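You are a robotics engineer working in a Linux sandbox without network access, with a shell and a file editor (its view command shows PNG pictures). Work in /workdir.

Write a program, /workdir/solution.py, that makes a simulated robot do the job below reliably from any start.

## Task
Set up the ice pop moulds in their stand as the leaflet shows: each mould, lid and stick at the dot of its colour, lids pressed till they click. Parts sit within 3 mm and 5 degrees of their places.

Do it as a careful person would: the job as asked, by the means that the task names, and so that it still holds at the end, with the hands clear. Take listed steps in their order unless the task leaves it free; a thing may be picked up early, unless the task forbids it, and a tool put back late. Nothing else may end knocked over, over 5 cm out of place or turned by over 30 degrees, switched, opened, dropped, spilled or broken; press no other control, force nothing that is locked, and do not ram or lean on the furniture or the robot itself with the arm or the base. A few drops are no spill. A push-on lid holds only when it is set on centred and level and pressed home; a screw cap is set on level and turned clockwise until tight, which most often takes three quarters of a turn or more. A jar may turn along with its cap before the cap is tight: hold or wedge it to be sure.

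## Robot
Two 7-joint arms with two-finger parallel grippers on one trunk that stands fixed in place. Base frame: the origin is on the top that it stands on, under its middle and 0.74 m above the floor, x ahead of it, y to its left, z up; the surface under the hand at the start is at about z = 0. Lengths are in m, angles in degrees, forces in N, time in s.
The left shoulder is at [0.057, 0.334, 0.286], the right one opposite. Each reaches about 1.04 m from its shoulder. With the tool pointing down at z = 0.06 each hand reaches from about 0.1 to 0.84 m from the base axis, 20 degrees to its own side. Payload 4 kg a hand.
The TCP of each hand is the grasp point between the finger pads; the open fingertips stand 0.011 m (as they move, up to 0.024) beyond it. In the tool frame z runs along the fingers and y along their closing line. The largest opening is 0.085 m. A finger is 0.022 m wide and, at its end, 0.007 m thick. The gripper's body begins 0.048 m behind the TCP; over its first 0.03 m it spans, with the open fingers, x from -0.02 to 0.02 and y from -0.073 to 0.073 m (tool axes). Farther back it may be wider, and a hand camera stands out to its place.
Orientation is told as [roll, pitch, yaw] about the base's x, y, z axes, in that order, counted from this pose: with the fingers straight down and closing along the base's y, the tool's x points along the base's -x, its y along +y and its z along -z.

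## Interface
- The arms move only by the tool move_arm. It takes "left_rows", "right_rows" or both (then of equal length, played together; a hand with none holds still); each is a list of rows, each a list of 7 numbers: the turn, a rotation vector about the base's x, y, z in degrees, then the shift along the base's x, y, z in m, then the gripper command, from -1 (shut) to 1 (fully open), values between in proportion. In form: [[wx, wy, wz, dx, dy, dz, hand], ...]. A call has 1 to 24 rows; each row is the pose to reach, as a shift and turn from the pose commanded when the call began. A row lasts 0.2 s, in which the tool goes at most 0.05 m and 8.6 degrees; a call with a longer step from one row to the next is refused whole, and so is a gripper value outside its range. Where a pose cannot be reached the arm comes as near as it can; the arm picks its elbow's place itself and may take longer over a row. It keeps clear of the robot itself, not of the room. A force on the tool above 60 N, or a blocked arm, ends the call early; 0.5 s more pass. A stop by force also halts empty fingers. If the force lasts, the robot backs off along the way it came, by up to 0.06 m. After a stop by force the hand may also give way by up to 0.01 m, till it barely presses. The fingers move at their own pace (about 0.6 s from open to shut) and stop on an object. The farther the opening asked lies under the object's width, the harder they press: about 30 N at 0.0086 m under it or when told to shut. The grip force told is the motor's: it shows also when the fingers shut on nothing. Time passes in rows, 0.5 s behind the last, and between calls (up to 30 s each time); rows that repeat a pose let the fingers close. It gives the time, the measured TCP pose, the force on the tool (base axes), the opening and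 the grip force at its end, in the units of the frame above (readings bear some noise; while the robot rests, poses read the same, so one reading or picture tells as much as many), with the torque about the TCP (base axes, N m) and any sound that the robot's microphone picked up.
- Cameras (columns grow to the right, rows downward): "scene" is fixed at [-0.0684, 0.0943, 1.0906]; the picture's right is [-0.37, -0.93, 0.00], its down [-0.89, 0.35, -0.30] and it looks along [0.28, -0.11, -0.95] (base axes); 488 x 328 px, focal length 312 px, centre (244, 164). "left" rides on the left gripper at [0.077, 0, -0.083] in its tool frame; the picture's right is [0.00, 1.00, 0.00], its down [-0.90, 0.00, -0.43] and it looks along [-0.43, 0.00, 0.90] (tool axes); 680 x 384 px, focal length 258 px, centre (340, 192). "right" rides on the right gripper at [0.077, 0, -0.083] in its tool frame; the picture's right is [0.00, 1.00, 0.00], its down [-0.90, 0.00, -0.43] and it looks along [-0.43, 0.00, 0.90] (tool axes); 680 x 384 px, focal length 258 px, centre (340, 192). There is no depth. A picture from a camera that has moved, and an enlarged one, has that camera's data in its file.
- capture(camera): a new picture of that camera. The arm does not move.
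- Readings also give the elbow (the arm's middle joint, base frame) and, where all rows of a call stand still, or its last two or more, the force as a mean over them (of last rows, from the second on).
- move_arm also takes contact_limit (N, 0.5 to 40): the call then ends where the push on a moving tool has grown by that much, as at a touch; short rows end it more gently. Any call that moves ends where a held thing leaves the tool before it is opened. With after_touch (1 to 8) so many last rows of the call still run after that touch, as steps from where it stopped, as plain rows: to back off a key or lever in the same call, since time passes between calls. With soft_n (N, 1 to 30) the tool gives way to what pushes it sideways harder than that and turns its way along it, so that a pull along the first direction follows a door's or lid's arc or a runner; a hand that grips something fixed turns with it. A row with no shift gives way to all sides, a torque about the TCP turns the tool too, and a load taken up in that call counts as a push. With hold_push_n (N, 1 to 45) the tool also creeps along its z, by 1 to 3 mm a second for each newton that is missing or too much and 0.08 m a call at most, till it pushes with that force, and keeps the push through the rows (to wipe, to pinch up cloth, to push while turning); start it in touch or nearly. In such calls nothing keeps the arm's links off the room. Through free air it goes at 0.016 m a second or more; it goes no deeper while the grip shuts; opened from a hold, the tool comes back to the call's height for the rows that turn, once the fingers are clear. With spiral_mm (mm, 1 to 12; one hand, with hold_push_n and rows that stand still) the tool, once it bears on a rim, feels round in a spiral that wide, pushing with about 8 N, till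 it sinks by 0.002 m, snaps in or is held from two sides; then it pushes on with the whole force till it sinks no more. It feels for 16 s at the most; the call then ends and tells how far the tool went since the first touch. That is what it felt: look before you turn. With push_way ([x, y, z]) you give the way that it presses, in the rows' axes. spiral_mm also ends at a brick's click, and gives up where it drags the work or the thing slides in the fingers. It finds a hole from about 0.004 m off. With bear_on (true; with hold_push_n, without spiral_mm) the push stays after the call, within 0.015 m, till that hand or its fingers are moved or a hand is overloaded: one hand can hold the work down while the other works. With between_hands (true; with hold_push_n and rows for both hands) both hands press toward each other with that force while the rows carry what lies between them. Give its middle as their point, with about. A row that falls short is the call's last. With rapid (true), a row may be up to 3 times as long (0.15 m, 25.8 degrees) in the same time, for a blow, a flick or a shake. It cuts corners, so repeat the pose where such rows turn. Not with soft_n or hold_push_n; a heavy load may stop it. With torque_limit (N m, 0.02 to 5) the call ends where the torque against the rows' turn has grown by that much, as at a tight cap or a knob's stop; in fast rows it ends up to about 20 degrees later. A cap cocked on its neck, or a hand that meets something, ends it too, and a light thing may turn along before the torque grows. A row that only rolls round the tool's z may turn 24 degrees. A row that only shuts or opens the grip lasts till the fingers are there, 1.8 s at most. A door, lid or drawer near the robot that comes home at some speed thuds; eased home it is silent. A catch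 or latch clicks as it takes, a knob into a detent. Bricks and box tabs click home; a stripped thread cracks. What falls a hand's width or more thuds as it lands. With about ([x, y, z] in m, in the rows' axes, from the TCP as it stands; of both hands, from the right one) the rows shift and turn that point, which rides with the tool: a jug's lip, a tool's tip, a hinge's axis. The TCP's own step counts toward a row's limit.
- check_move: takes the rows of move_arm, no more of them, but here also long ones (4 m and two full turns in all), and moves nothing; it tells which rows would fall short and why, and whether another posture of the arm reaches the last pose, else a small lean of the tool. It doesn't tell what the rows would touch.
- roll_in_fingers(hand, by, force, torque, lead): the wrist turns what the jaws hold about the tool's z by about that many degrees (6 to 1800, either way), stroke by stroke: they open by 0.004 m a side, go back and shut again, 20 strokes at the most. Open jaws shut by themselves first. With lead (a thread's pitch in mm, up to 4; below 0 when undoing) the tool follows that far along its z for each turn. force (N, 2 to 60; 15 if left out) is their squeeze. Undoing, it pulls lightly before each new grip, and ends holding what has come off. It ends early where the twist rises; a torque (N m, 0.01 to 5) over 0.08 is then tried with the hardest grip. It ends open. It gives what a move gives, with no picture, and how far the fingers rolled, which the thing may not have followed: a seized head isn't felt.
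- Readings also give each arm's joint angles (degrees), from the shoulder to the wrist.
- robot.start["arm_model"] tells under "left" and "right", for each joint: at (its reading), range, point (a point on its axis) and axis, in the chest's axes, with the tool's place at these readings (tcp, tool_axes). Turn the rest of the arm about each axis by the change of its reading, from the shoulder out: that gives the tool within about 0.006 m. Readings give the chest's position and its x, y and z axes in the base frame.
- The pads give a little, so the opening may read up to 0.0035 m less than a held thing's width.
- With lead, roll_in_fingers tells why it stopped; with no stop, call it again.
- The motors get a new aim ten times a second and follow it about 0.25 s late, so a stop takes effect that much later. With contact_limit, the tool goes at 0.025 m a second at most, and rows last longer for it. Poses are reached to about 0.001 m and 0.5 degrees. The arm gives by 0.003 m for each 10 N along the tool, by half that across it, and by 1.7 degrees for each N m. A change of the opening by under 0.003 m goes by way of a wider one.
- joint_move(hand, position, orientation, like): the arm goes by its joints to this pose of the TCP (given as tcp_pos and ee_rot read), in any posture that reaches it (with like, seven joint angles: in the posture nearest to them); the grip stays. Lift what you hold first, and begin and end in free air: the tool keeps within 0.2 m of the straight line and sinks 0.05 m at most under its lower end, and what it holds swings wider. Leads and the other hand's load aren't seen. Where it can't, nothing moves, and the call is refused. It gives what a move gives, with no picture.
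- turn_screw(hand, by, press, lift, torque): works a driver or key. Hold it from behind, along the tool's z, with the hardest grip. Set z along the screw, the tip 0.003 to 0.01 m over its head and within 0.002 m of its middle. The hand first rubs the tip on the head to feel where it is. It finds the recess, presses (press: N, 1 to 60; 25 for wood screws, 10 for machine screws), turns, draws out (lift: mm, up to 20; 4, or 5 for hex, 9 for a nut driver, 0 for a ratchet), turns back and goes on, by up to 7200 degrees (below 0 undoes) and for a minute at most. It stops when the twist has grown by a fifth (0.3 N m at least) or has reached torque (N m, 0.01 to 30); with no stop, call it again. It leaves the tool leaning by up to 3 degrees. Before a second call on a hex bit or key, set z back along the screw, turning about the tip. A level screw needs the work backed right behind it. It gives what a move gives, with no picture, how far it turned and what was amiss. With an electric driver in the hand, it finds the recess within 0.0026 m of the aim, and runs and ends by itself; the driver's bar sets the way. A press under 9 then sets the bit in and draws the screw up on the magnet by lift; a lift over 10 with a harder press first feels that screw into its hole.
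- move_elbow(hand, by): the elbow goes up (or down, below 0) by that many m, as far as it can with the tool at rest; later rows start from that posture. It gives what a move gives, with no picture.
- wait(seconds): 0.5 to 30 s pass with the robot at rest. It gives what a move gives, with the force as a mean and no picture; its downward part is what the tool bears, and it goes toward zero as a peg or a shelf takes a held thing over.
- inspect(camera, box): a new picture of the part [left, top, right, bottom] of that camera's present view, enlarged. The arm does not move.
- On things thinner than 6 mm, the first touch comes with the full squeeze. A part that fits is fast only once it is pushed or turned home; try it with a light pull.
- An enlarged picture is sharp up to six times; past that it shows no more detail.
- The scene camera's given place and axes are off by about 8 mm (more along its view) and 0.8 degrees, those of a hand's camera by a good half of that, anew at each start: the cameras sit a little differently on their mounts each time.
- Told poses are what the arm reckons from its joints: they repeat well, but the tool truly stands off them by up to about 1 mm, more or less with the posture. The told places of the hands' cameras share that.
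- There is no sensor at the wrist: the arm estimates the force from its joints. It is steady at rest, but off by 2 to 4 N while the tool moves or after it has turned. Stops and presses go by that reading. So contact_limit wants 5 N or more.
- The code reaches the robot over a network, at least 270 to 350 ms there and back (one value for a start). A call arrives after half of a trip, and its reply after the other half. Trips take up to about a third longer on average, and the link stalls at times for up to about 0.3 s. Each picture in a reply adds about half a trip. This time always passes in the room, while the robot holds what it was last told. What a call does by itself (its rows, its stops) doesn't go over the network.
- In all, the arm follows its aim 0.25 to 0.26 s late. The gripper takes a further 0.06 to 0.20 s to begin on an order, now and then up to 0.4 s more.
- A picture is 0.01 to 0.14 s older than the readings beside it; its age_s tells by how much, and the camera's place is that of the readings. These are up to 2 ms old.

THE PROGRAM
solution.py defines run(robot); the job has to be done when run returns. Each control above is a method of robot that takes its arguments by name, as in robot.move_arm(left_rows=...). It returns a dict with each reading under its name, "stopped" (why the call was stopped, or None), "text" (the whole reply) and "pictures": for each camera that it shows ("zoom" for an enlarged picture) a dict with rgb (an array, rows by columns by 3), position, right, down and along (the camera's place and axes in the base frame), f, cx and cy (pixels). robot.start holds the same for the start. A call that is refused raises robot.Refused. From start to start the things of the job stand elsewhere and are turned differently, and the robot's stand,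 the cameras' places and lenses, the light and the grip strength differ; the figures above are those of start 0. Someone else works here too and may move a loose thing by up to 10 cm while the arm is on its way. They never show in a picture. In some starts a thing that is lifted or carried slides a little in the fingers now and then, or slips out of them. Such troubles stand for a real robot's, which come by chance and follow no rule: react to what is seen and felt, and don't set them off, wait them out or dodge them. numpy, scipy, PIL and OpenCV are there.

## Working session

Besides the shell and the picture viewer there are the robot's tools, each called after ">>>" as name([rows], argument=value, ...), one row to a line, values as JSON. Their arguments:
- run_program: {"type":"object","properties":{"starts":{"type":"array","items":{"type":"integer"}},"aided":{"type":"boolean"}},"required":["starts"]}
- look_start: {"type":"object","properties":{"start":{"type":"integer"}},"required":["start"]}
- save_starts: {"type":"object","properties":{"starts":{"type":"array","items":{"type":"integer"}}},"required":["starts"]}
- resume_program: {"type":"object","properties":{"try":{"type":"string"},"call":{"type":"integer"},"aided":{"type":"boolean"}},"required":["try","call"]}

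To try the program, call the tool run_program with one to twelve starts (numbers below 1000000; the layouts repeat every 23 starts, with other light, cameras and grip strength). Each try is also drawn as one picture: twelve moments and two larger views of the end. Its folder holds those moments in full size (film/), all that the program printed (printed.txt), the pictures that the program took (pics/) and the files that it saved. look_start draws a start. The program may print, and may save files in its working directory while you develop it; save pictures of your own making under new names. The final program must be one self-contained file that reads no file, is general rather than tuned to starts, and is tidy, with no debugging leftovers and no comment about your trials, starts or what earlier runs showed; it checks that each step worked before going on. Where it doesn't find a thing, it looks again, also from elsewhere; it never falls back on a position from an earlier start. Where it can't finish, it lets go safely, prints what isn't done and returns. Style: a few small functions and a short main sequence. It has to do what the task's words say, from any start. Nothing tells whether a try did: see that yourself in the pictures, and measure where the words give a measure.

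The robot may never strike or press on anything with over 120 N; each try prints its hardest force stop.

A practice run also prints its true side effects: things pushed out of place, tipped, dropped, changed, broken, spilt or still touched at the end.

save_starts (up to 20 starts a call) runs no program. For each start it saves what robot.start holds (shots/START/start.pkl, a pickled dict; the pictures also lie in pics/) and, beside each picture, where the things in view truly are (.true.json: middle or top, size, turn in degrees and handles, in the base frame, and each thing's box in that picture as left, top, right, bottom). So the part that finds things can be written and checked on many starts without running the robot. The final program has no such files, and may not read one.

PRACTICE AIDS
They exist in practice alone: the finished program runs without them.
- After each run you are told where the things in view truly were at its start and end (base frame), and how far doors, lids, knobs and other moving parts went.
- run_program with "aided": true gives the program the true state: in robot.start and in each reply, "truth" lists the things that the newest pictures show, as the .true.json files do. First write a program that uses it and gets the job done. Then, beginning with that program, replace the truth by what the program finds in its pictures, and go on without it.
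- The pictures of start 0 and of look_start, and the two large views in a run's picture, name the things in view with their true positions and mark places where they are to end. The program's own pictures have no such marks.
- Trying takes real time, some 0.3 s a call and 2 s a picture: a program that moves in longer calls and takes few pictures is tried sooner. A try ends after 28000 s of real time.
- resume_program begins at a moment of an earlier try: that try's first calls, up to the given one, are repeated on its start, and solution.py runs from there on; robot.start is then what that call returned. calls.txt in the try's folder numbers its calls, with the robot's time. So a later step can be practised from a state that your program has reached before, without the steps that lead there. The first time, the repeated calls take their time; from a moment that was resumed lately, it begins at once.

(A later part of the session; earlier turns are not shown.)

View /workdir/dev/a.png

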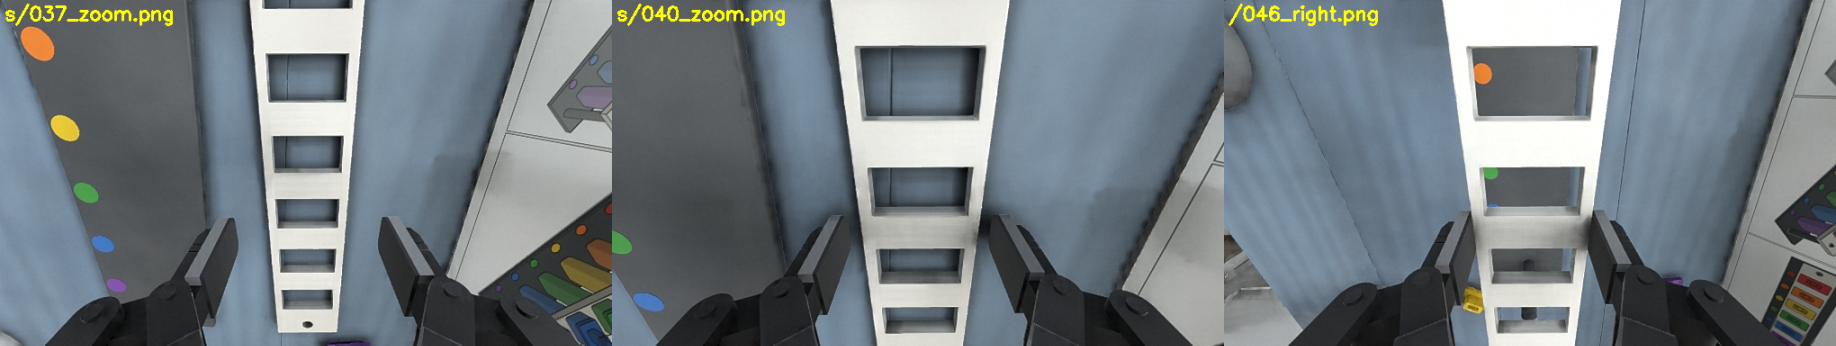

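```bash
cd /workdir && wc -l src/* dev/*.py && cat src/a_geometry.py src/b_parts.py
```

```text
   170 src/a_geometry.py
    76 src/b_parts.py
   211 src/c_fit.py
    56 src/d_kin.py
   131 src/e_search.py
    96 src/f_hand.py
   153 src/g_plan.py
   132 src/h_scene.py
   140 src/i_work.py
    45 dev/ba.py
    52 dev/base0.py
    31 dev/c1.py
    33 dev/dry.py
    16 dev/e1.py
    41 dev/e2.py
    25 dev/e3.py
    34 dev/e4.py
    12 dev/f1.py
    18 dev/f2.py
    14 dev/f3.py
    30 dev/f4.py
    41 dev/f5.py
    11 dev/k1.py
    59 dev/logw.py
    17 dev/mont.py
    20 dev/ov.py
    38 dev/parts_param.py
    21 dev/plan_test.py
    19 dev/t1.py
     2 dev/t15.py
    27 dev/t2.py
    27 dev/t3.py
    22 dev/t4.py
    32 dev/t5.py
     8 dev/t6.py
    17 dev/tools.py
    27 dev/truth.py
    17 dev/view.py
  1921 total
import collections
import functools
import itertools

import cv2
import numpy as np
from scipy.ndimage import gaussian_filter1d, maximum_filter1d
from scipy.optimize import linear_sum_assignment
from scipy.spatial import ConvexHull
from scipy.spatial.transform import Rotation

MM = 0.001
DEG = np.pi / 180
UP = np.array([0.0, 0.0, 1.0])
DOWN = np.diag([-1.0, 1.0, -1.0, 1.0])


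# ---------------------------------------------------------------- poses

def shift(x=0.0, y=0.0, z=0.0):
    pose = np.eye(4)
    pose[:3, 3] = x, y, z
    return pose


def turn(axis, degrees):
    pose = np.eye(4)
    pose[:3, :3] = Rotation.from_euler(axis, degrees, degrees=True).as_matrix()
    return pose


def nudge(step):
    """The pose of a shift (m) followed by a rotation vector (rad)."""
    pose = shift(*step[:3])
    pose[:3, :3] = cv2.Rodrigues(np.array(step[3:], float))[0]
    return pose


def step_of(pose):
    return np.r_[pose[:3, 3], Rotation.from_matrix(pose[:3, :3]).as_rotvec()]


def inv(pose):
    return np.linalg.inv(pose)


def apply(pose, points):
    return points @ pose[:3, :3].T + pose[:3, 3]


def unit(vectors):
    return vectors / (np.linalg.norm(vectors, axis=-1, keepdims=True) + 1e-12)


def raised(pose, height):
    return shift(z=height) @ pose


def yaw_of(pose):
    return np.arctan2(pose[1, 0], pose[0, 0]) / DEG


def tilt_of(pose):
    return np.arccos(np.clip(pose[2, 2], -1, 1)) / DEG


def gap(a, b):
    """Distance (m) and angle (degrees) between two poses."""
    step = step_of(inv(a) @ b)
    return np.linalg.norm(step[:3]), np.linalg.norm(step[3:]) / DEG


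# ---------------------------------------------------------------- shapes

def ring(z, size_x, size_y, radius=0.0, x=0.0, y=0.0):
    """Corners of a level rounded rectangle that is given in mm."""
    count = 1 if radius == 0 else 3 if 2 * radius < min(size_x, size_y) else 6
    points = []
    for quarter, (sx, sy) in enumerate([(1, 1), (-1, 1), (-1, -1), (1, -1)]):
        share = np.linspace(0, 1, count) if count == 3 else (np.arange(count) + 0.5) / count
        for angle in (quarter + share) * np.pi / 2:
            points.append([x + sx * (size_x / 2 - radius) + radius * np.cos(angle),
                           y + sy * (size_y / 2 - radius) + radius * np.sin(angle), z])
    return np.array(points) * MM


class Solid:
    """A convex body between two rings; `rims` tells which of them show as edges."""

    def __init__(self, low, high, rims=(True, True)):
        self.low, self.high, self.rims = low, high, rims
        self.points = np.vstack([low, high])
        self.planes = np.unique(ConvexHull(self.points).equations.round(7), axis=0)
        normals = unit(np.cross(np.roll(low, -1, axis=0) - low, high - low))
        self.sides = normals * np.sign(((low - self.points.mean(0)) * normals).sum(1))[:, None]

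    def outline(self, eye):
        """The side edges that form the outline as seen from `eye`."""
        facing = ((eye - self.low) * self.sides).sum(1) > 0
        edges = facing != np.roll(facing, 1)
        return self.low[edges], self.high[edges]

    def hides(self, eye, points, margin):
        near = self.planes[:, :3] @ eye + self.planes[:, 3] - margin
        far = points @ self.planes[:, :3].T + self.planes[:, 3] - margin
        crossing = near / np.where(near == far, 1e-12, near - far)
        enter = np.where(near > 0, np.where(far < 0, crossing, 2.0), 0.0).max(1)
        leave = np.where((near <= 0) & (far > 0), crossing, 1.0).min(1)
        return enter < leave


def block(z0, z1, size_x, size_y, radius=0.0, x=0.0, y=0.0, rims=(True, True)):
    return Solid(ring(z0, size_x, size_y, radius, x, y), ring(z1, size_x, size_y, radius, x, y), rims)


def along(starts, ends, spacing):
    """Evenly spread points on line segments, with the segments' directions."""
    counts = np.maximum(1, np.round(np.linalg.norm(ends - starts, axis=1) / spacing)).astype(int)
    which = np.repeat(np.arange(len(counts)), counts)
    share = np.concatenate([(np.arange(n) + 0.5) / n for n in counts] + [[]])
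    return starts[which] + share[:, None] * (ends - starts)[which], unit(ends - starts)[which]


class Shape:
    """A thing as convex solids, with `marks`: the rings of holes and prints on its top faces."""

    def __init__(self, solids, marks=(), spacing=1.2 * MM):
        self.solids, self.marks, self.spacing = solids, list(marks), spacing
        self.points = np.vstack([s.points for s in solids])
        self.middle = (self.points.min(0) + self.points.max(0)) / 2
        self.half = np.ptp(self.points, axis=0) / 2
        self.radius = np.linalg.norm(self.half)
        rings = [r for s in solids for r, shows in zip((s.low, s.high), s.rims) if shows] + self.marks
        self.rims = along(np.vstack(rings), np.vstack([np.roll(r, -1, axis=0) for r in rings]), spacing)

    def hides(self, eye, points, margin):
        return np.any([s.hides(eye, points, margin) for s in self.solids], axis=0)

    def distance(self, points):
        """How far the points lie outside the shape, at the least; below zero inside it."""
        return np.min([(points @ s.planes[:, :3].T + s.planes[:, 3]).max(-1) for s in self.solids], axis=0)

    def edges(self, eye):
        """Points on the edges that are visible from `eye`, and the edges' directions."""
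        sides = [along(*s.outline(eye), 1.5 * self.spacing) for s in self.solids]
        points, directions = (np.vstack(column) for column in zip(self.rims, *sides))
        free = ~self.hides(eye, points + unit(eye - points) * 0.4 * MM, -0.02 * MM)
        return points[free], directions[free]

    def skin(self):
        """Points all over the surface; the thinner a solid, the closer they lie."""
        points = []
        for s in self.solids:
            spacing = np.clip(0.45 * np.ptp(s.points, axis=0).min(), 6 * MM, 18 * MM)
            for share in np.linspace(0, 1, int(np.linalg.norm(s.high - s.low, axis=1).max() / spacing) + 2):
                level = s.low + share * (s.high - s.low)
                points += [level, along(level, np.roll(level, -1, axis=0), spacing)[0], level.mean(0)]
        return np.vstack(points)

    def core(self):
        """Points spread through the inside."""
        volumes, random = np.array([ConvexHull(s.points).volume for s in self.solids]), np.random.default_rng(0)
        points = []
        for s in random.choice(self.solids, 150, p=volumes / volumes.sum()):
            level = s.low + random.uniform(0.1, 0.9) * (s.high - s.low)
            rim = random.dirichlet([1, 1]) @ np.roll(level, random.integers(len(level)), axis=0)[:2]
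            points.append(level.mean(0) + 0.85 * np.sqrt(random.uniform()) * (rim - level.mean(0)))
        return np.array(points)


# ---------------------------------------------------------------- the things of the job (mm)

COLOURS = ("red", "orange", "yellow", "green", "blue", "purple")
SLOT_X = [46.0 * (i - 2.5) for i in range(6)]
POST_X, POST_Y = (-150.0, 150.0), 4.0


def post(x):
    return [block(8, 74, 16, 16, 8, x, POST_Y, rims=(False, True)),
            block(74, 83.5, 9.2, 9.2, 4.6, x, POST_Y, rims=(False, False)),
            Solid(ring(83.5, 9.2, 9.2, 4.6, x, POST_Y), ring(86, 6, 6, 3, x, POST_Y), (False, True))]


STAND = Shape([block(0, 6.5, 332, 92, rims=(False, True)), *post(POST_X[0]), *post(POST_X[1])],
              [ring(8.2, 16.3, 16.3, 8.15, x, -35) for x in SLOT_X], 3 * MM)
PLATE = Shape([block(0, 9, 324, 58, rims=(False, True))],
              [ring(9, 25.6, 45.6, x=x) for x in SLOT_X] + [ring(9, 10.2, 10.2, 5.1, x) for x in POST_X], 3 * MM)
MOULD = Shape([Solid(ring(0, 19.5, 38.3, 3), ring(72, 24.1, 43.6, 3), (True, False)), block(72, 84, 29, 50, 3.6)],
              [ring(84, 19.4, 39.4, 1.8)])
LID = Shape([block(0, 6, 18.5, 37.5, 2, rims=(True, False)), block(6, 10, 29, 50, 3),
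             block(10, 22, 14, 24, 2.8, rims=(False, True))], [ring(22, 7, 14.4, 0.8)], 0.9 * MM)
STICK = Shape([Solid(ring(0, 1, 5.7), ring(4, 2.1, 9.7), (True, False)),
               block(4, 74, 2.1, 9.7, rims=(False, False)), block(74, 77, 10, 20, 2),
               block(77, 105.5, 6.4, 14, 2, rims=(False, False)),
               Solid(ring(105.5, 6.4, 14, 2), ring(110, 5, 9.8, 1.5), (False, True))], (), 0.9 * MM)
BLOCK = Shape([block(0, 38.5, 217, 40.4, rims=(False, True))], (), 3 * MM)
LEAFLET = Shape([Solid(ring(0, 421, 1), ring(264, 421, 1, y=149))], (), 8 * MM)

DOTS = np.array([[x, -35, 8.2] for x in SLOT_X]) * MM
PLATE_SEAT = shift(0, POST_Y * MM, 74 * MM)
RACK = Shape(STAND.solids + [block(74, 83, 324, 58, y=POST_Y, rims=(False, True))],
             STAND.marks + [apply(PLATE_SEAT, mark) for mark in PLATE.marks], 3 * MM)
STICK_BEDS = [shift(x * MM, 0, 5 * MM) for x in np.linspace(-91.5, 91.5, 6)]


# ---------------------------------------------------------------- the robot's own bodies (mm)

MOUNT = shift(0.0769, 0, -0.0833) @ turn("y", -25.5) @ turn("z", 90)
FULL_OPENING = 0.085
HAND_BACK = Shape([block(-165, -90, 78, 78, 39), block(-116, -75, 66, 28, x=66), block(-120, -75, 30, 44, x=-45),
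                   block(-166, -129, 52, 92, x=55)])
BALL = Shape([block(-50, 50, 110, 110, 55)])
COLUMNS = [(Shape([block(0, 125, 110, 110, 55), block(125, 1100, 44, 44, 22)]), np.eye(4)),
           *[(Shape([block(0, 150, 96, 96, 48), block(150, 340, 112, 112, 56)]), shift(0.06, y)) for y in (0.33, -0.33)]]


def tip_reach(opening):
    """How far the fingertips stand beyond the TCP; they swing on an arc."""
    return 0.0244 + np.sqrt(0.05715 ** 2 - (opening / 2 - 0.0065) ** 2) - 0.05715


def pads(opening):
    """The two finger pads, each a rubber layer on a plate with rounded tips."""
    solids, middle = [], tip_reach(opening) / MM - 18.75
    for side, layer in itertools.product((-1, 1), ((0, 1.55), (1.55, 6.6))):
        faces = [np.vstack([ring(side * (opening / MM / 2 + depth), 22, 37.5, radius, y=middle)[half]
                            for radius, half in ((4.4, slice(0, 6)), (0.1, slice(6, 12)))])[:, [0, 2, 1]]
                 for depth in layer]
        solids.append(Solid(*faces, (layer[0] == 0, True)))
    return Shape(solids)


@functools.lru_cache(None)
def fingers(opening_mm):
    """The fingers with their linkage, and the palm."""
    half, tip = opening_mm / 2, tip_reach(opening_mm * MM) / MM
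    solids = [block(-90, -62, 40, 90)]
    for side in (-1, 1):
        solids += [block(tip - 37.5, tip, 22, 6.6, y=side * (half + 3.3)),
                   block(tip - 37.5, tip - 6.5, 16, 6.4, y=side * (half + 9.8)),
                   block(tip - 57, tip - 35.5, 28, 32, y=side * (half + 16)),
                   Solid(ring(-66, 39, 60, y=side * 41), ring(tip - 46, 39, 32, y=side * (half + 17))),
                   block(-90, -66, 39, 40, y=side * 51)]
    return Shape(solids, (), 5 * MM)
```

```bash
cd /workdir && cat src/c_fit.py src/d_kin.py
```

```text
# ---------------------------------------------------------------- pictures

WOOD, LIGHT, GREY, DARK, TABLE, OTHER = range(6, 12)
HUES = [(-22, 13, 0.3), (13, 37, 0.4), (37, 75, 0.33), (85, 165, 0.27), (200, 235, 0.36), (245, 315, 0.25)]
TABLE_RGB = np.array([97.0, 112.0, 130.0])


class View:
    """A picture with its camera; `screens` are the (shape, pose) pairs that block its sight."""

    def __init__(self, picture):
        self.rgb = np.asarray(picture["rgb"])
        self.f = picture["f"]
        self.centre = np.array([picture["cx"], picture["cy"]]) - 0.5
        axes = np.array([picture["right"], picture["down"], picture["along"]], float).T
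        self.told = shift(*picture["position"])
        self.told[:3, :3] = Rotation.from_matrix(axes).as_matrix()
        self.camera, self.tool = self.told, self.told @ inv(MOUNT)
        self.smooth = cv2.GaussianBlur(self.rgb.astype(np.float32), (0, 0), 0.8)
        self.screens, self.labels = [], None

    def classify(self, balance):
        """Labels each pixel with a part's colour, or as WOOD, LIGHT, GREY, DARK, TABLE or OTHER."""
        colours = cv2.GaussianBlur(self.rgb.astype(np.float32), (0, 0), 0.5) * np.float32(balance / 255)
        hue, saturation, value = cv2.split(cv2.cvtColor(colours, cv2.COLOR_RGB2HSV))
        hue = (hue + 30) % 360 - 30
        self.labels = np.full(hue.shape, OTHER, np.uint8)
        self.labels[(abs(hue - 212) < 22) & (saturation > 0.15)] = TABLE
        self.labels[saturation < 0.17] = np.select([value > 0.5, value > 0.36], [LIGHT, GREY], DARK)[saturation < 0.17]
        for label, (low, high, least) in enumerate(HUES):
            self.labels[(hue >= low) & (hue < high) & (saturation > least) & (value > 0.1)] = label
        self.labels[(abs(hue - 33) < 4.5) & (abs(saturation - 0.38) < 0.14)] = WOOD

    def silhouette(self, bodies):
        """The pixels that some (shape, pose) pairs cover."""
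        mask = np.zeros(self.rgb.shape[:2], np.uint8)
        frame = np.float32([[0, 0], [1, 0], [1, 1], [0, 1]]) * np.float32(mask.shape[::-1]) * 1.2 - 20
        for shape, pose in bodies:
            for solid in shape.solids:
                points = apply(pose, solid.points)
                depth = (points - self.camera[:3, 3]) @ self.camera[:3, 2] - 5 * MM
                i, j = np.nonzero((depth[:, None] > 0) & (depth <= 0))
                cuts = points[i] + (points[j] - points[i]) * (depth[i] / (depth[i] - depth[j]))[:, None]
                pixels = self.project(np.vstack([points[depth > 0], cuts]))
                if len(pixels):
                    hull = np.float32(cv2.convexHull(np.float32(pixels)))
                    area, hull = cv2.intersectConvexConvex(hull, frame)
                    if area > 0:
                        cv2.fillConvexPoly(mask, np.rint(hull * 4).astype(np.int32), 1, shift=2)
        return mask > 0

    def project(self, points):
        local = apply(inv(self.camera), points)
        return self.f * local[..., :2] / np.maximum(local[..., 2:], 1e-3) + self.centre

    def holds(self, pixels, border=0):
        size = np.array(self.rgb.shape[1::-1])
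        return ((pixels >= border) & (pixels <= size - 1 - border)).all(-1)

    def shows(self, points, screens=()):
        """Which of the points lie in the picture with nothing known in front of them."""
        eye, free = self.camera[:3, 3], self.holds(self.project(points), 3)
        rays = unit(points - eye)
        for shape, pose in [*self.screens, *screens]:
            near = free & (np.linalg.norm(np.cross(rays, apply(pose, shape.middle) - eye), axis=1) < shape.radius)
            if near.any():
                free[near] = ~shape.hides(apply(inv(pose), eye), apply(inv(pose), points[near]), 0.7 * MM)
        return free

    def labels_at(self, points, screens=()):
        columns, rows = np.rint(self.project(points[self.shows(points, screens)])).astype(int).T
        return self.labels[rows, columns]

    def sample(self, image, pixels):
        pixels = pixels.astype(np.float32)
        return cv2.remap(image, pixels[..., 0], pixels[..., 1], cv2.INTER_LINEAR,
                         borderMode=cv2.BORDER_REPLICATE)


class Edges:
    """A shape's visible edge points in one view, and the picture's edges found across them."""

    def __init__(self, view, shape, pose, reach, screens=()):
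        self.view = view
        eye = view.camera[:3, 3]
        points, directions = shape.edges(apply(inv(pose), eye))
        keep = view.shows(apply(pose, points), screens)
        self.points, directions = points[keep], directions[keep]
        self.pixels = view.project(apply(pose, self.points))
        tangents = unit(view.project(apply(pose, self.points + 0.2 * MM * directions)) - self.pixels)
        self.normals = tangents[:, ::-1] * [1, -1]
        self.scale = view.f / np.linalg.norm(apply(pose, shape.middle) - eye)
        self.span = int(np.clip(reach * self.scale, 3, 90)) + 2
        self.strength, self.places = self.peaks(tangents)

    def peaks(self, tangents):
        offsets = np.arange(-self.span, self.span + 1.0)
        if not len(self.points):
            return np.zeros((2, 0, len(offsets)))
        lines = self.pixels[:, None] + offsets[:, None] * self.normals[:, None]
        stride = np.clip(0.4 * MM * self.scale, 0.7, 2.0)
        colours = np.mean([self.view.sample(self.view.smooth, lines + k * stride * tangents[:, None])
                           for k in (-1, 0, 1)], axis=0)
        slope = np.linalg.norm(np.gradient(colours, axis=1), axis=2)
        before, after = np.roll(slope, 1, axis=1), np.roll(slope, -1, axis=1)
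        peak = (slope >= maximum_filter1d(slope, 3, axis=1)) & self.view.holds(lines, 1)
        peak[:, [0, -1]] = False
        fine = 0.5 * (after - before) / np.maximum(2 * slope - before - after, 1e-6)
        strength = slope ** 2 / (slope ** 2 + 3.0 ** 2) * (0.7 + 0.3 * np.minimum(slope / 20, 1))
        return np.where(peak, strength, 0.0), offsets + np.where(peak, fine, 0.0)

    def offsets(self, pose):
        """How far (pixels) each point lies off its starting place when the shape is at `pose`."""
        return ((self.view.project(apply(pose, self.points)) - self.pixels) * self.normals).sum(1)

    def slopes(self, pose, frame):
        """How the offsets change as the shape moves along and about the axes of `frame`."""
        points, camera = apply(pose, self.points), self.view.camera
        local = apply(inv(camera), points)
        across = np.c_[self.normals, -(self.normals * local[:, :2]).sum(1) / local[:, 2]] * self.view.f / local[:, 2:]
        across = across @ camera[:3, :3].T @ frame[:3, :3]
        return np.c_[across, np.cross(apply(inv(frame), points), across)]

    def match(self, pose, blur):
        """For each point the distance (pixels) to the likeliest edge, and the trust in it."""
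        misses = self.places - self.offsets(pose)[:, None]
        trust = self.strength * np.exp(-0.5 * (misses / max(blur * self.scale, 0.8)) ** 2)
        best = np.arange(len(misses)), trust.argmax(1)
        return misses[best], trust[best]

    def votes(self, pose, frame, steps, blur):
        """The support that the picture gives to each of many small steps from `pose`."""
        width = max(blur * self.scale, 0.8)
        field = np.minimum(gaussian_filter1d(self.strength, width, axis=1, mode="constant") * width * 2.5, 1)
        field[:, [0, -1]] = 0
        columns = np.float32(steps) @ np.float32(self.slopes(pose, frame).T) + (self.span + 0.5)
        columns = np.clip(columns, 0, 2 * self.span).astype(np.int32)
        return np.float32(field).take(columns + np.arange(len(field)) * field.shape[1]).sum(1)


def fit(shape, pose, views, spread, search=None, screens=(), frame=None):
    """Lays the shape's edges on those of the views; returns its pose and the share that matched.

    `spread` is how far the pose may stray and `search` how far to look first, both as three
    shifts (mm) and three turns (degrees) in `frame`, or else in the shape's own frame.
    """
    units = np.array([MM] * 3 + [DEG] * 3)
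    frame = pose if frame is None else frame
    offset = inv(frame) @ pose
    if search is not None:
        search = np.array(search) * units
        arms = apply(offset, shape.points)
        travel = np.r_[search[:3], search[3:] * [np.abs(np.delete(arms, k, 1)).max() for k in range(3)]].max()
        count = 17 if np.count_nonzero(search) <= 3 else 9
        for zoom in (1.0, 3.0 / count):
            steps = np.stack(np.meshgrid(*[np.linspace(-s, s, count) * zoom if s else 0.0 for s in search]), -1)
            steps = steps.reshape(-1, 6)
            votes = sum(Edges(v, shape, frame @ offset, 1.5 * zoom * travel, screens)
                        .votes(frame @ offset, frame, steps, zoom * travel / count) for v in views)
            frame = frame @ nudge(steps[np.argmax(votes - 1e-3 * np.linalg.norm(steps, axis=1))])
    start, stiffness = frame, 1 / np.maximum(np.array(spread) * units, 1e-7) ** 2
    for blurs in ([0.8, 0.8, 0.6, 0.5], [0.4, 0.3, 0.3, 0.2]):
        edges = [Edges(v, shape, frame @ offset, 2.5 * MM, screens) for v in views]
        for blur in blurs:
            normal, pull = np.diag(stiffness), -stiffness * step_of(inv(start) @ frame)
            for e in edges:
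                misses, trust = e.match(frame @ offset, blur * MM)
                slopes = e.slopes(frame @ offset, frame)
                weighted = slopes.T * trust / (1.0 + (0.5 * MM * e.scale) ** 2)
                normal, pull = normal + weighted @ slopes, pull + weighted @ misses
            frame = frame @ nudge(np.linalg.solve(normal, pull))
    trust = np.concatenate([e.match(frame @ offset, 0.35 * MM)[1] for e in edges])
    return frame @ offset, (trust > 0.3).sum() / max(len(trust), 30)


def fit_pads(view, opening):
    """The camera's true place on the hand, as a correction to its told pose, and the share that matched."""
    shape = pads(opening)
    pose, share = max((fit(shape, view.tool @ shift(x * MM, 0, z * MM), [view], [6, 6, 6, 0.6, 0.6, 0.6],
                           [5, 10, 5, 0, 0, 0]) for x in (-7, 0, 7) for z in (-7, 0, 7)), key=lambda f: f[1])
    return inv(view.told) @ view.tool @ inv(pose) @ view.told, share


def calibrate(correction, fixed, loose, views):
    """Refines a camera's correction by things of known pose and by things that lie on the table.

    `fixed` holds (shape, pose, view) triples and `loose` (shape, pose) pairs that `views` show.
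    """
    start, poses = correction, [pose for _, pose in loose]
    spread = np.array([4, 4, 4, 0.5, 0.5, 0.5] + [50, 50, 0.7, 0.1, 0.1, 10] * len(loose))
    stiffness = 1 / (spread * np.tile([MM] * 3 + [DEG] * 3, len(loose) + 1)) ** 2
    for blur in (2.5, 1.5, 1.0, 0.6, 0.4, 0.3):
        strayed = [inv(start) @ correction] + [inv(a) @ b for (_, a), b in zip(loose, poses)]
        normal, pull = np.diag(stiffness), -stiffness * np.concatenate([step_of(s) for s in strayed])
        sights = [(*sight, 0) for sight in fixed]
        sights += [(loose[i][0], pose, view, i + 1) for i, pose in enumerate(poses) for view in views]
        for shape, pose, view, index in sights:
            view.camera = view.told @ correction
            edges = Edges(view, shape, pose, 5 * MM)
            misses, trust = edges.match(pose, (blur if index else 0.3) * MM)
            slopes = np.zeros((len(misses), len(spread)))
            slopes[:, 6 * index:6 * index + 6] = edges.slopes(pose, pose)
            slopes[:, :6] = -edges.slopes(pose, view.camera)
            weighted = slopes.T * trust / (1.0 + (0.5 * MM * edges.scale) ** 2)
            normal, pull = normal + weighted @ slopes, pull + weighted @ misses
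        steps = np.linalg.solve(normal, pull).reshape(-1, 6)
        correction = correction @ nudge(steps[0])
        poses = [pose @ nudge(step) for pose, step in zip(poses, steps[1:])]
    return correction


# ---------------------------------------------------------------- the arms' geometry

SIDE = {"left": 1, "right": -1}
UPPER_ARM, FOREARM, HAND = 0.4208, 0.3143, 0.3095
JOINT_LIMITS = np.array([165, 115, 165, 141, 165, 112, 160])


def shoulder(side):
    return np.array([0.06, 0.33 * side, 0.285])


def rot(axis, degrees):
    c, s = np.cos(degrees * DEG), np.sin(degrees * DEG)
    return np.array([[c, 0, s], [0, 1, 0], [-s, 0, c]] if axis == "y" else [[c, -s, 0], [s, c, 0], [0, 0, 1]])


def forward(side, joints):
    """The tool's pose, and the places of shoulder, elbow and wrist, at these joint angles."""
    q = joints * [-side, 1, side, 1, side, 1, side]
    upper = rot("z", q[0]) @ rot("y", q[1])
    lower = upper @ rot("z", q[2]) @ rot("y", q[3])
    elbow = shoulder(side) + UPPER_ARM * upper[:, 2]
    wrist = elbow + FOREARM * lower[:, 2]
    tool = np.eye(4)
    tool[:3, :3] = lower @ rot("z", q[4]) @ rot("y", q[5]) @ rot("z", q[6] + 180)
    tool[:3, 3] = wrist + HAND * tool[:3, 2]
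    return tool, np.array([shoulder(side), elbow, wrist])


def backward(side, tool, swivel=0.0):
    """Joint angles for a tool pose, the elbow `swivel` degrees off upright; None if out of reach."""
    line = tool[:3, 3] - HAND * tool[:3, 2] - shoulder(side)
    length = np.linalg.norm(line)
    if not 0.2 < length < UPPER_ARM + FOREARM - 0.012:
        return None
    ahead = line / length
    aside = unit(np.cross(UP, ahead))
    outward = np.cos(swivel * DEG) * np.cross(ahead, aside) + np.sin(swivel * DEG) * aside
    cosine = (UPPER_ARM ** 2 + length ** 2 - FOREARM ** 2) / (2 * UPPER_ARM * length)
    upper = cosine * ahead + np.sqrt(1 - cosine ** 2) * outward
    sense = 1 if upper[:2] @ ahead[:2] >= 0 else -1
    q = [np.arctan2(sense * upper[1], sense * upper[0]) / DEG, sense * np.arccos(upper[2]) / DEG]
    frame = rot("z", q[0]) @ rot("y", q[1])
    for direction in (unit(line - UPPER_ARM * upper), tool[:3, 2]):
        x, y, z = frame.T @ direction
        q += [np.arctan2(y, x) / DEG, np.arccos(np.clip(z, -1, 1)) / DEG]
        frame = frame @ rot("z", q[-2]) @ rot("y", q[-1])
    x, y, _ = frame.T @ tool[:3, 0]
    joints = np.array(q + [np.arctan2(-y, -x) / DEG]) * [-side, 1, side, 1, side, 1, side]
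    return joints if (np.abs(joints) <= JOINT_LIMITS).all() else None


def upright_tool(x, y, z, yaw):
    return shift(x, y, z) @ turn("z", yaw) @ DOWN
```

```bash
cd /workdir && cat src/e_search.py src/f_hand.py
```

```text
# ---------------------------------------------------------------- finding things

SEARCH_AREA = (-0.06, 0.98, -0.76, 0.76)


class Thing:
    """A thing in the room; `paints` are the labels of its pixels, `pose` is None while it is not found."""

    def __init__(self, name, shape, paints):
        self.name, self.shape, self.paints = name, shape, paints
        self.pose = None

    def paint_seen(self, pose, views, screens):
        """The share of its inside that shows its paint at this pose, and the number of points in sight."""
        labels = np.concatenate([view.labels_at(apply(pose, self.shape.core), screens) for view in views])
        hits = np.isin(labels, self.paints)
        return hits.sum() / max(np.where(hits | (labels >= WOOD), 1, 0.4).sum(), 1), len(labels)


def paint_shares(views, masks, xs, ys, z):
    """For each point of a level grid, the share of the views that show a paint in line with it."""
    step, total = xs[1] - xs[0], 0
    for view, mask in zip(views, masks):
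        plane = inv(view.camera)[:3] @ np.array([[0, step, xs[0]], [step, 0, ys[0]], [0, 0, z], [0, 0, 1]])
        lens = np.array([[view.f, 0, view.centre[0]], [0, view.f, view.centre[1]], [0, 0, 1]])
        total = total + cv2.warpPerspective(mask, lens @ plane, (len(ys), len(xs)),
                                            flags=cv2.INTER_LINEAR | cv2.WARP_INVERSE_MAP)
    return total[..., 0] / (total[..., 1] + 0.7)


def paint_masks(paints, views, screens):
    """For each view, where it shows the paints, and how much each pixel has to say on that."""
    masks = []
    for view in views:
        seen, hit = ~view.silhouette(view.screens + screens), np.isin(view.labels, paints)
        masks.append(np.float32(np.dstack([hit & seen, np.where(hit | (view.labels >= WOOD), 1, 0.4) * seen])))
    return masks


def stencils(shape, rest, levels, step, yaws):
    """Level slices of a shape at each yaw, weighing +1 in all inside it and -1 in all around it."""
    reach = int(np.linalg.norm(apply(rest, shape.points)[:, :2], axis=1).max() / step) + 4
    offsets = step * np.arange(-reach, reach + 1)
    points = np.stack(np.meshgrid(offsets, offsets, levels, indexing="ij"), -1)
    distance = shape.distance(apply(inv(rest), points)) / step
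    inside, around = np.clip(0.6 - distance, 0, 1), (distance > 1) & (distance < 3.5)
    weights = np.float32(inside / inside.sum() - around / around.sum())
    return np.array([cv2.warpAffine(weights, cv2.getRotationMatrix2D((reach, reach), yaw, 1), weights.shape[:2])
                     for yaw in yaws])


def likely_poses(thing, views, rests, screens, outline):
    """The few poses, best first, at which a thing would account for its paint, lying in one of the `rests`."""
    masks = paint_masks(thing.paints, views, screens)
    step = max(4 * MM, thing.shape.radius / 24)
    xs, ys = np.arange(*SEARCH_AREA[:2], step), np.arange(*SEARCH_AREA[2:], step)
    yaws = np.linspace(0, 360, 2 * int(2.4 * thing.shape.radius / step), endpoint=False)
    off_table = overhang(outline, np.stack(np.meshgrid(xs, ys, indexing="ij"), -1)) > 0.03 - 0.35 * thing.shape.radius
    found = []
    for rest in rests:
        heights = apply(rest, thing.shape.points)[:, 2]
        levels = np.r_[heights.min() + np.ptp(heights) * np.linspace(0.07, 0.93, 5), heights.max() + 3 * step]
        shares = np.float32([paint_shares(views, masks, xs, ys, z) for z in levels])
        kernels = stencils(thing.shape, rest, levels, step, yaws).transpose(0, 3, 1, 2)
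        promise = sum(cv2.filter2D(s, -1, k, borderType=cv2.BORDER_CONSTANT) for s, k in zip(shares, kernels.mean(0)))
        i, j = np.unravel_index(np.argsort(off_table - promise, axis=None)[:2000], promise.shape)
        size = kernels.shape[-1]
        padded = np.pad(shares, [(0, 0)] + [(size // 2, size // 2)] * 2)
        patches = np.lib.stride_tricks.sliding_window_view(padded, kernels.shape[1:])[0, i, j]
        scores = np.tensordot(patches, kernels, ([1, 2, 3], [1, 2, 3]))
        for _ in range(3):
            n, k = np.unravel_index(scores.argmax(), scores.shape)
            found.append((scores[n, k], shift(xs[i[n]], ys[j[n]]) @ turn("z", yaws[k]) @ rest))
            scores[np.hypot(i - i[n], j - j[n]) < 7] = -1
    best = max(score for score, _ in found)
    return [pose for score, pose in sorted(found, key=lambda f: -f[0])[:4] if score > max(0.7 * best, 0.12)]


def settle(shape, pose, views, reach, angle, screens=()):
    """Fits a thing that lies on something level; it may be `reach` (mm) and `angle` off in that plane."""
    level = shift(*pose[:3, 3]) @ turn("z", yaw_of(pose))
    return fit(shape, pose, views, [reach, reach, 0.7, 0.3, 0.3, angle], [reach, reach, 0, 0, 0, angle], screens, level)


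def best_match(thing, guesses, views, screens):
    """The fitted guess that the views bear out best, or None if they bear out none."""
    reach = max(7.0, thing.shape.radius / MM / 12)
    angle = min(14.0, 1.2 * reach * MM / np.linalg.norm(thing.shape.half[:2]) / DEG)
    best, best_merit = None, 0.0
    for guess in guesses:
        if thing.paint_seen(guess, views, screens)[0] > 0.2:
            pose, share = settle(thing.shape, guess, views, reach, angle, screens)
            paint, count = thing.paint_seen(pose, views, screens)
            if share > 0.35 and paint > 0.33 and count > 100 and share * paint > best_merit:
                best, best_merit = pose, share * paint
    return best


def read_dots(stand_pose, views, screens):
    """For each colour the number of the slot that has its dot; None if the dots don't show clearly."""
    spots = np.vstack([ring(0, 7, 7, 3.5)[::3], [[0, 0, 0]]])
    votes = np.array([np.bincount(np.concatenate([v.labels_at(apply(stand_pose, dot + spots), screens)
                                                  for v in views]), minlength=OTHER + 1)[:6] for dot in DOTS]).T
    colours, slots = linear_sum_assignment(-votes)
    return slots if (votes[colours, slots] > 0.6 * votes.sum(0)[slots] + 2).sum() >= 5 else None


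def table_outline(views):
    """The sides of the table top as seen, as rows (a, b, c) with a x + b y + c below zero on it."""
    xs, ys = np.arange(-0.2, 1.1, 0.01), np.arange(-1.0, 1.0, 0.01)
    top = np.uint8(paint_shares(views, paint_masks([TABLE], views, COLUMNS), xs, ys, 0) > 0.45)
    i, j = np.nonzero(cv2.erode(top, np.ones((3, 3), np.uint8)))
    return ConvexHull(np.vstack([np.c_[xs[i], ys[j]], [[-0.1, 0.42], [-0.1, -0.42]]])).equations


def overhang(outline, points):
    """How far the points lie beyond the table's sides."""
    return (points[..., :2] @ outline[:, :2].T + outline[:, 2]).max(-1)


def colour_balance(views):
    """The gains that give the table top, which fills most of these views, its usual colour."""
    grid = np.stack(np.meshgrid(np.arange(0.1, 0.5, 0.01), np.arange(-0.45, 0.45, 0.01), 0), -1).reshape(-1, 3)
    colours = np.vstack([v.sample(v.smooth, v.project(grid)[:, None])[v.shows(grid), 0] for v in views])
    usual = np.median(colours, axis=0)
    for _ in range(3):
        tint = np.linalg.norm(unit(colours) - unit(usual), axis=1)
        usual = np.median(colours[tint <= np.median(tint)], axis=0)
    return TABLE_RGB / usual


# ---------------------------------------------------------------- moving a hand

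class Trouble(Exception):
    """A step did not work out; things have to be looked at and planned anew."""


def spaced(poses, speed):
    """Poses one row apart along a path, with a soft start and stop."""
    steps = [step_of(inv(a) @ b) for a, b in zip(poses, poses[1:])]
    efforts = [max(np.linalg.norm(s[:3]) / 0.046, np.linalg.norm(s[3:]) / (8 * DEG), 1e-6) / speed for s in steps]
    marks = np.r_[0, np.cumsum(efforts)]
    count = int(np.ceil(marks[-1] + 1.2)) if marks[-1] > 0.4 else 1
    paces = np.minimum(1, 0.4 + 0.6 * np.minimum(np.arange(count), np.arange(count)[::-1]))
    result = []
    for mark in marks[-1] * np.cumsum(paces) / paces.sum():
        i = min(np.searchsorted(marks, mark, "right") - 1, len(steps) - 1)
        result.append(poses[i] @ nudge(steps[i] * (mark - marks[i]) / efforts[i]))
    return result


class Hand:
    """One arm with its gripper and camera; `load` is the part it holds and `held` its pose in the tool frame."""

    def __init__(self, robot, name):
        self.robot, self.name, self.side = robot, name, SIDE[name]
        self.correction, self.balance = np.eye(4), np.ones(3)
        self.grip, self.load, self.held = 1.0, None, None
        self.lens = View(robot.start["pictures"][name])
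        self.note(robot.start)

    def note(self, reply):
        self.pose = shift(*reply[self.name + "_tcp_pos"])
        self.pose[:3, :3] = Rotation.from_euler("xyz", reply[self.name + "_ee_rot"], degrees=True).as_matrix()
        self.pose = self.pose @ DOWN
        self.joints = np.array(reply[self.name + "_joint angles"])
        self.opening = reply[self.name + "_opening"]
        self.force = np.array(reply[self.name + "_force"])
        self.text = reply["text"]

    def rows(self, start, poses):
        turns = [Rotation.from_matrix(p[:3, :3] @ start[:3, :3].T).as_rotvec(degrees=True) for p in poses]
        return {self.name + "_rows": [[*map(float, np.r_[w, p[:3, 3] - start[:3, 3]]), self.grip]
                                      for w, p in zip(turns, poses)]}

    def follow(self, path, speed=1.0, **options):
        """Goes through the poses of `path`; tells whether it got to the end unhindered."""
        poses = [self.pose] + spaced([self.pose, *path], speed)
        for first in range(0, len(poses) - 1, 24):
            reply = self.robot.move_arm(**self.rows(poses[first], poses[first + 1:first + 25]), **options)
            self.note(reply)
            if reply["stopped"] or "out of reach" in reply["text"]:
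                return False
        self.pose = path[-1]
        return True

    def go(self, path, **options):
        if not self.follow(path, **options):
            raise Trouble(f"the {self.name} hand was held up")

    def rise(self, height):
        self.follow([raised(self.pose, height)])

    def swing(self, joints):
        """Takes up a posture by moving the joints."""
        pose = forward(self.side, joints)[0] @ DOWN
        angles = Rotation.from_matrix(pose[:3, :3]).as_euler("xyz", degrees=True)
        self.note(self.robot.joint_move(hand=self.name, position=pose[:3, 3].tolist(),
                                        orientation=angles.tolist(), like=joints.tolist()))

    def set_opening(self, width):
        self.grip = float(np.clip(2 * width / FULL_OPENING - 1, -1, 1))
        self.follow([self.pose])

    def body(self):
        return fingers(round(self.opening / MM)), self.pose

    def box_around(self, points):
        self.lens.camera = self.pose @ MOUNT @ self.correction
        pixels, size = self.lens.project(points), np.array(self.lens.rgb.shape[1::-1])
        low, high = np.clip([pixels.min(0) - 14, pixels.max(0) + 14], 0, size)
        extent = size * np.clip(((high - low) / size).max(), 0.22, 1)
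        corner = np.clip((low + high - extent) / 2, 0, size - extent)
        return [int(value) for value in np.r_[corner, corner + extent]]

    def look(self, points=None):
        """A new view, enlarged to the given points if there are any."""
        if points is None:
            view = View(self.robot.capture(camera=self.name)["pictures"][self.name])
        else:
            view = View(self.robot.inspect(camera=self.name, box=self.box_around(points))["pictures"]["zoom"])
        self.pose = view.tool
        view.camera, view.screens = view.told @ self.correction, [self.body()]
        view.classify(self.balance)
        return view
```

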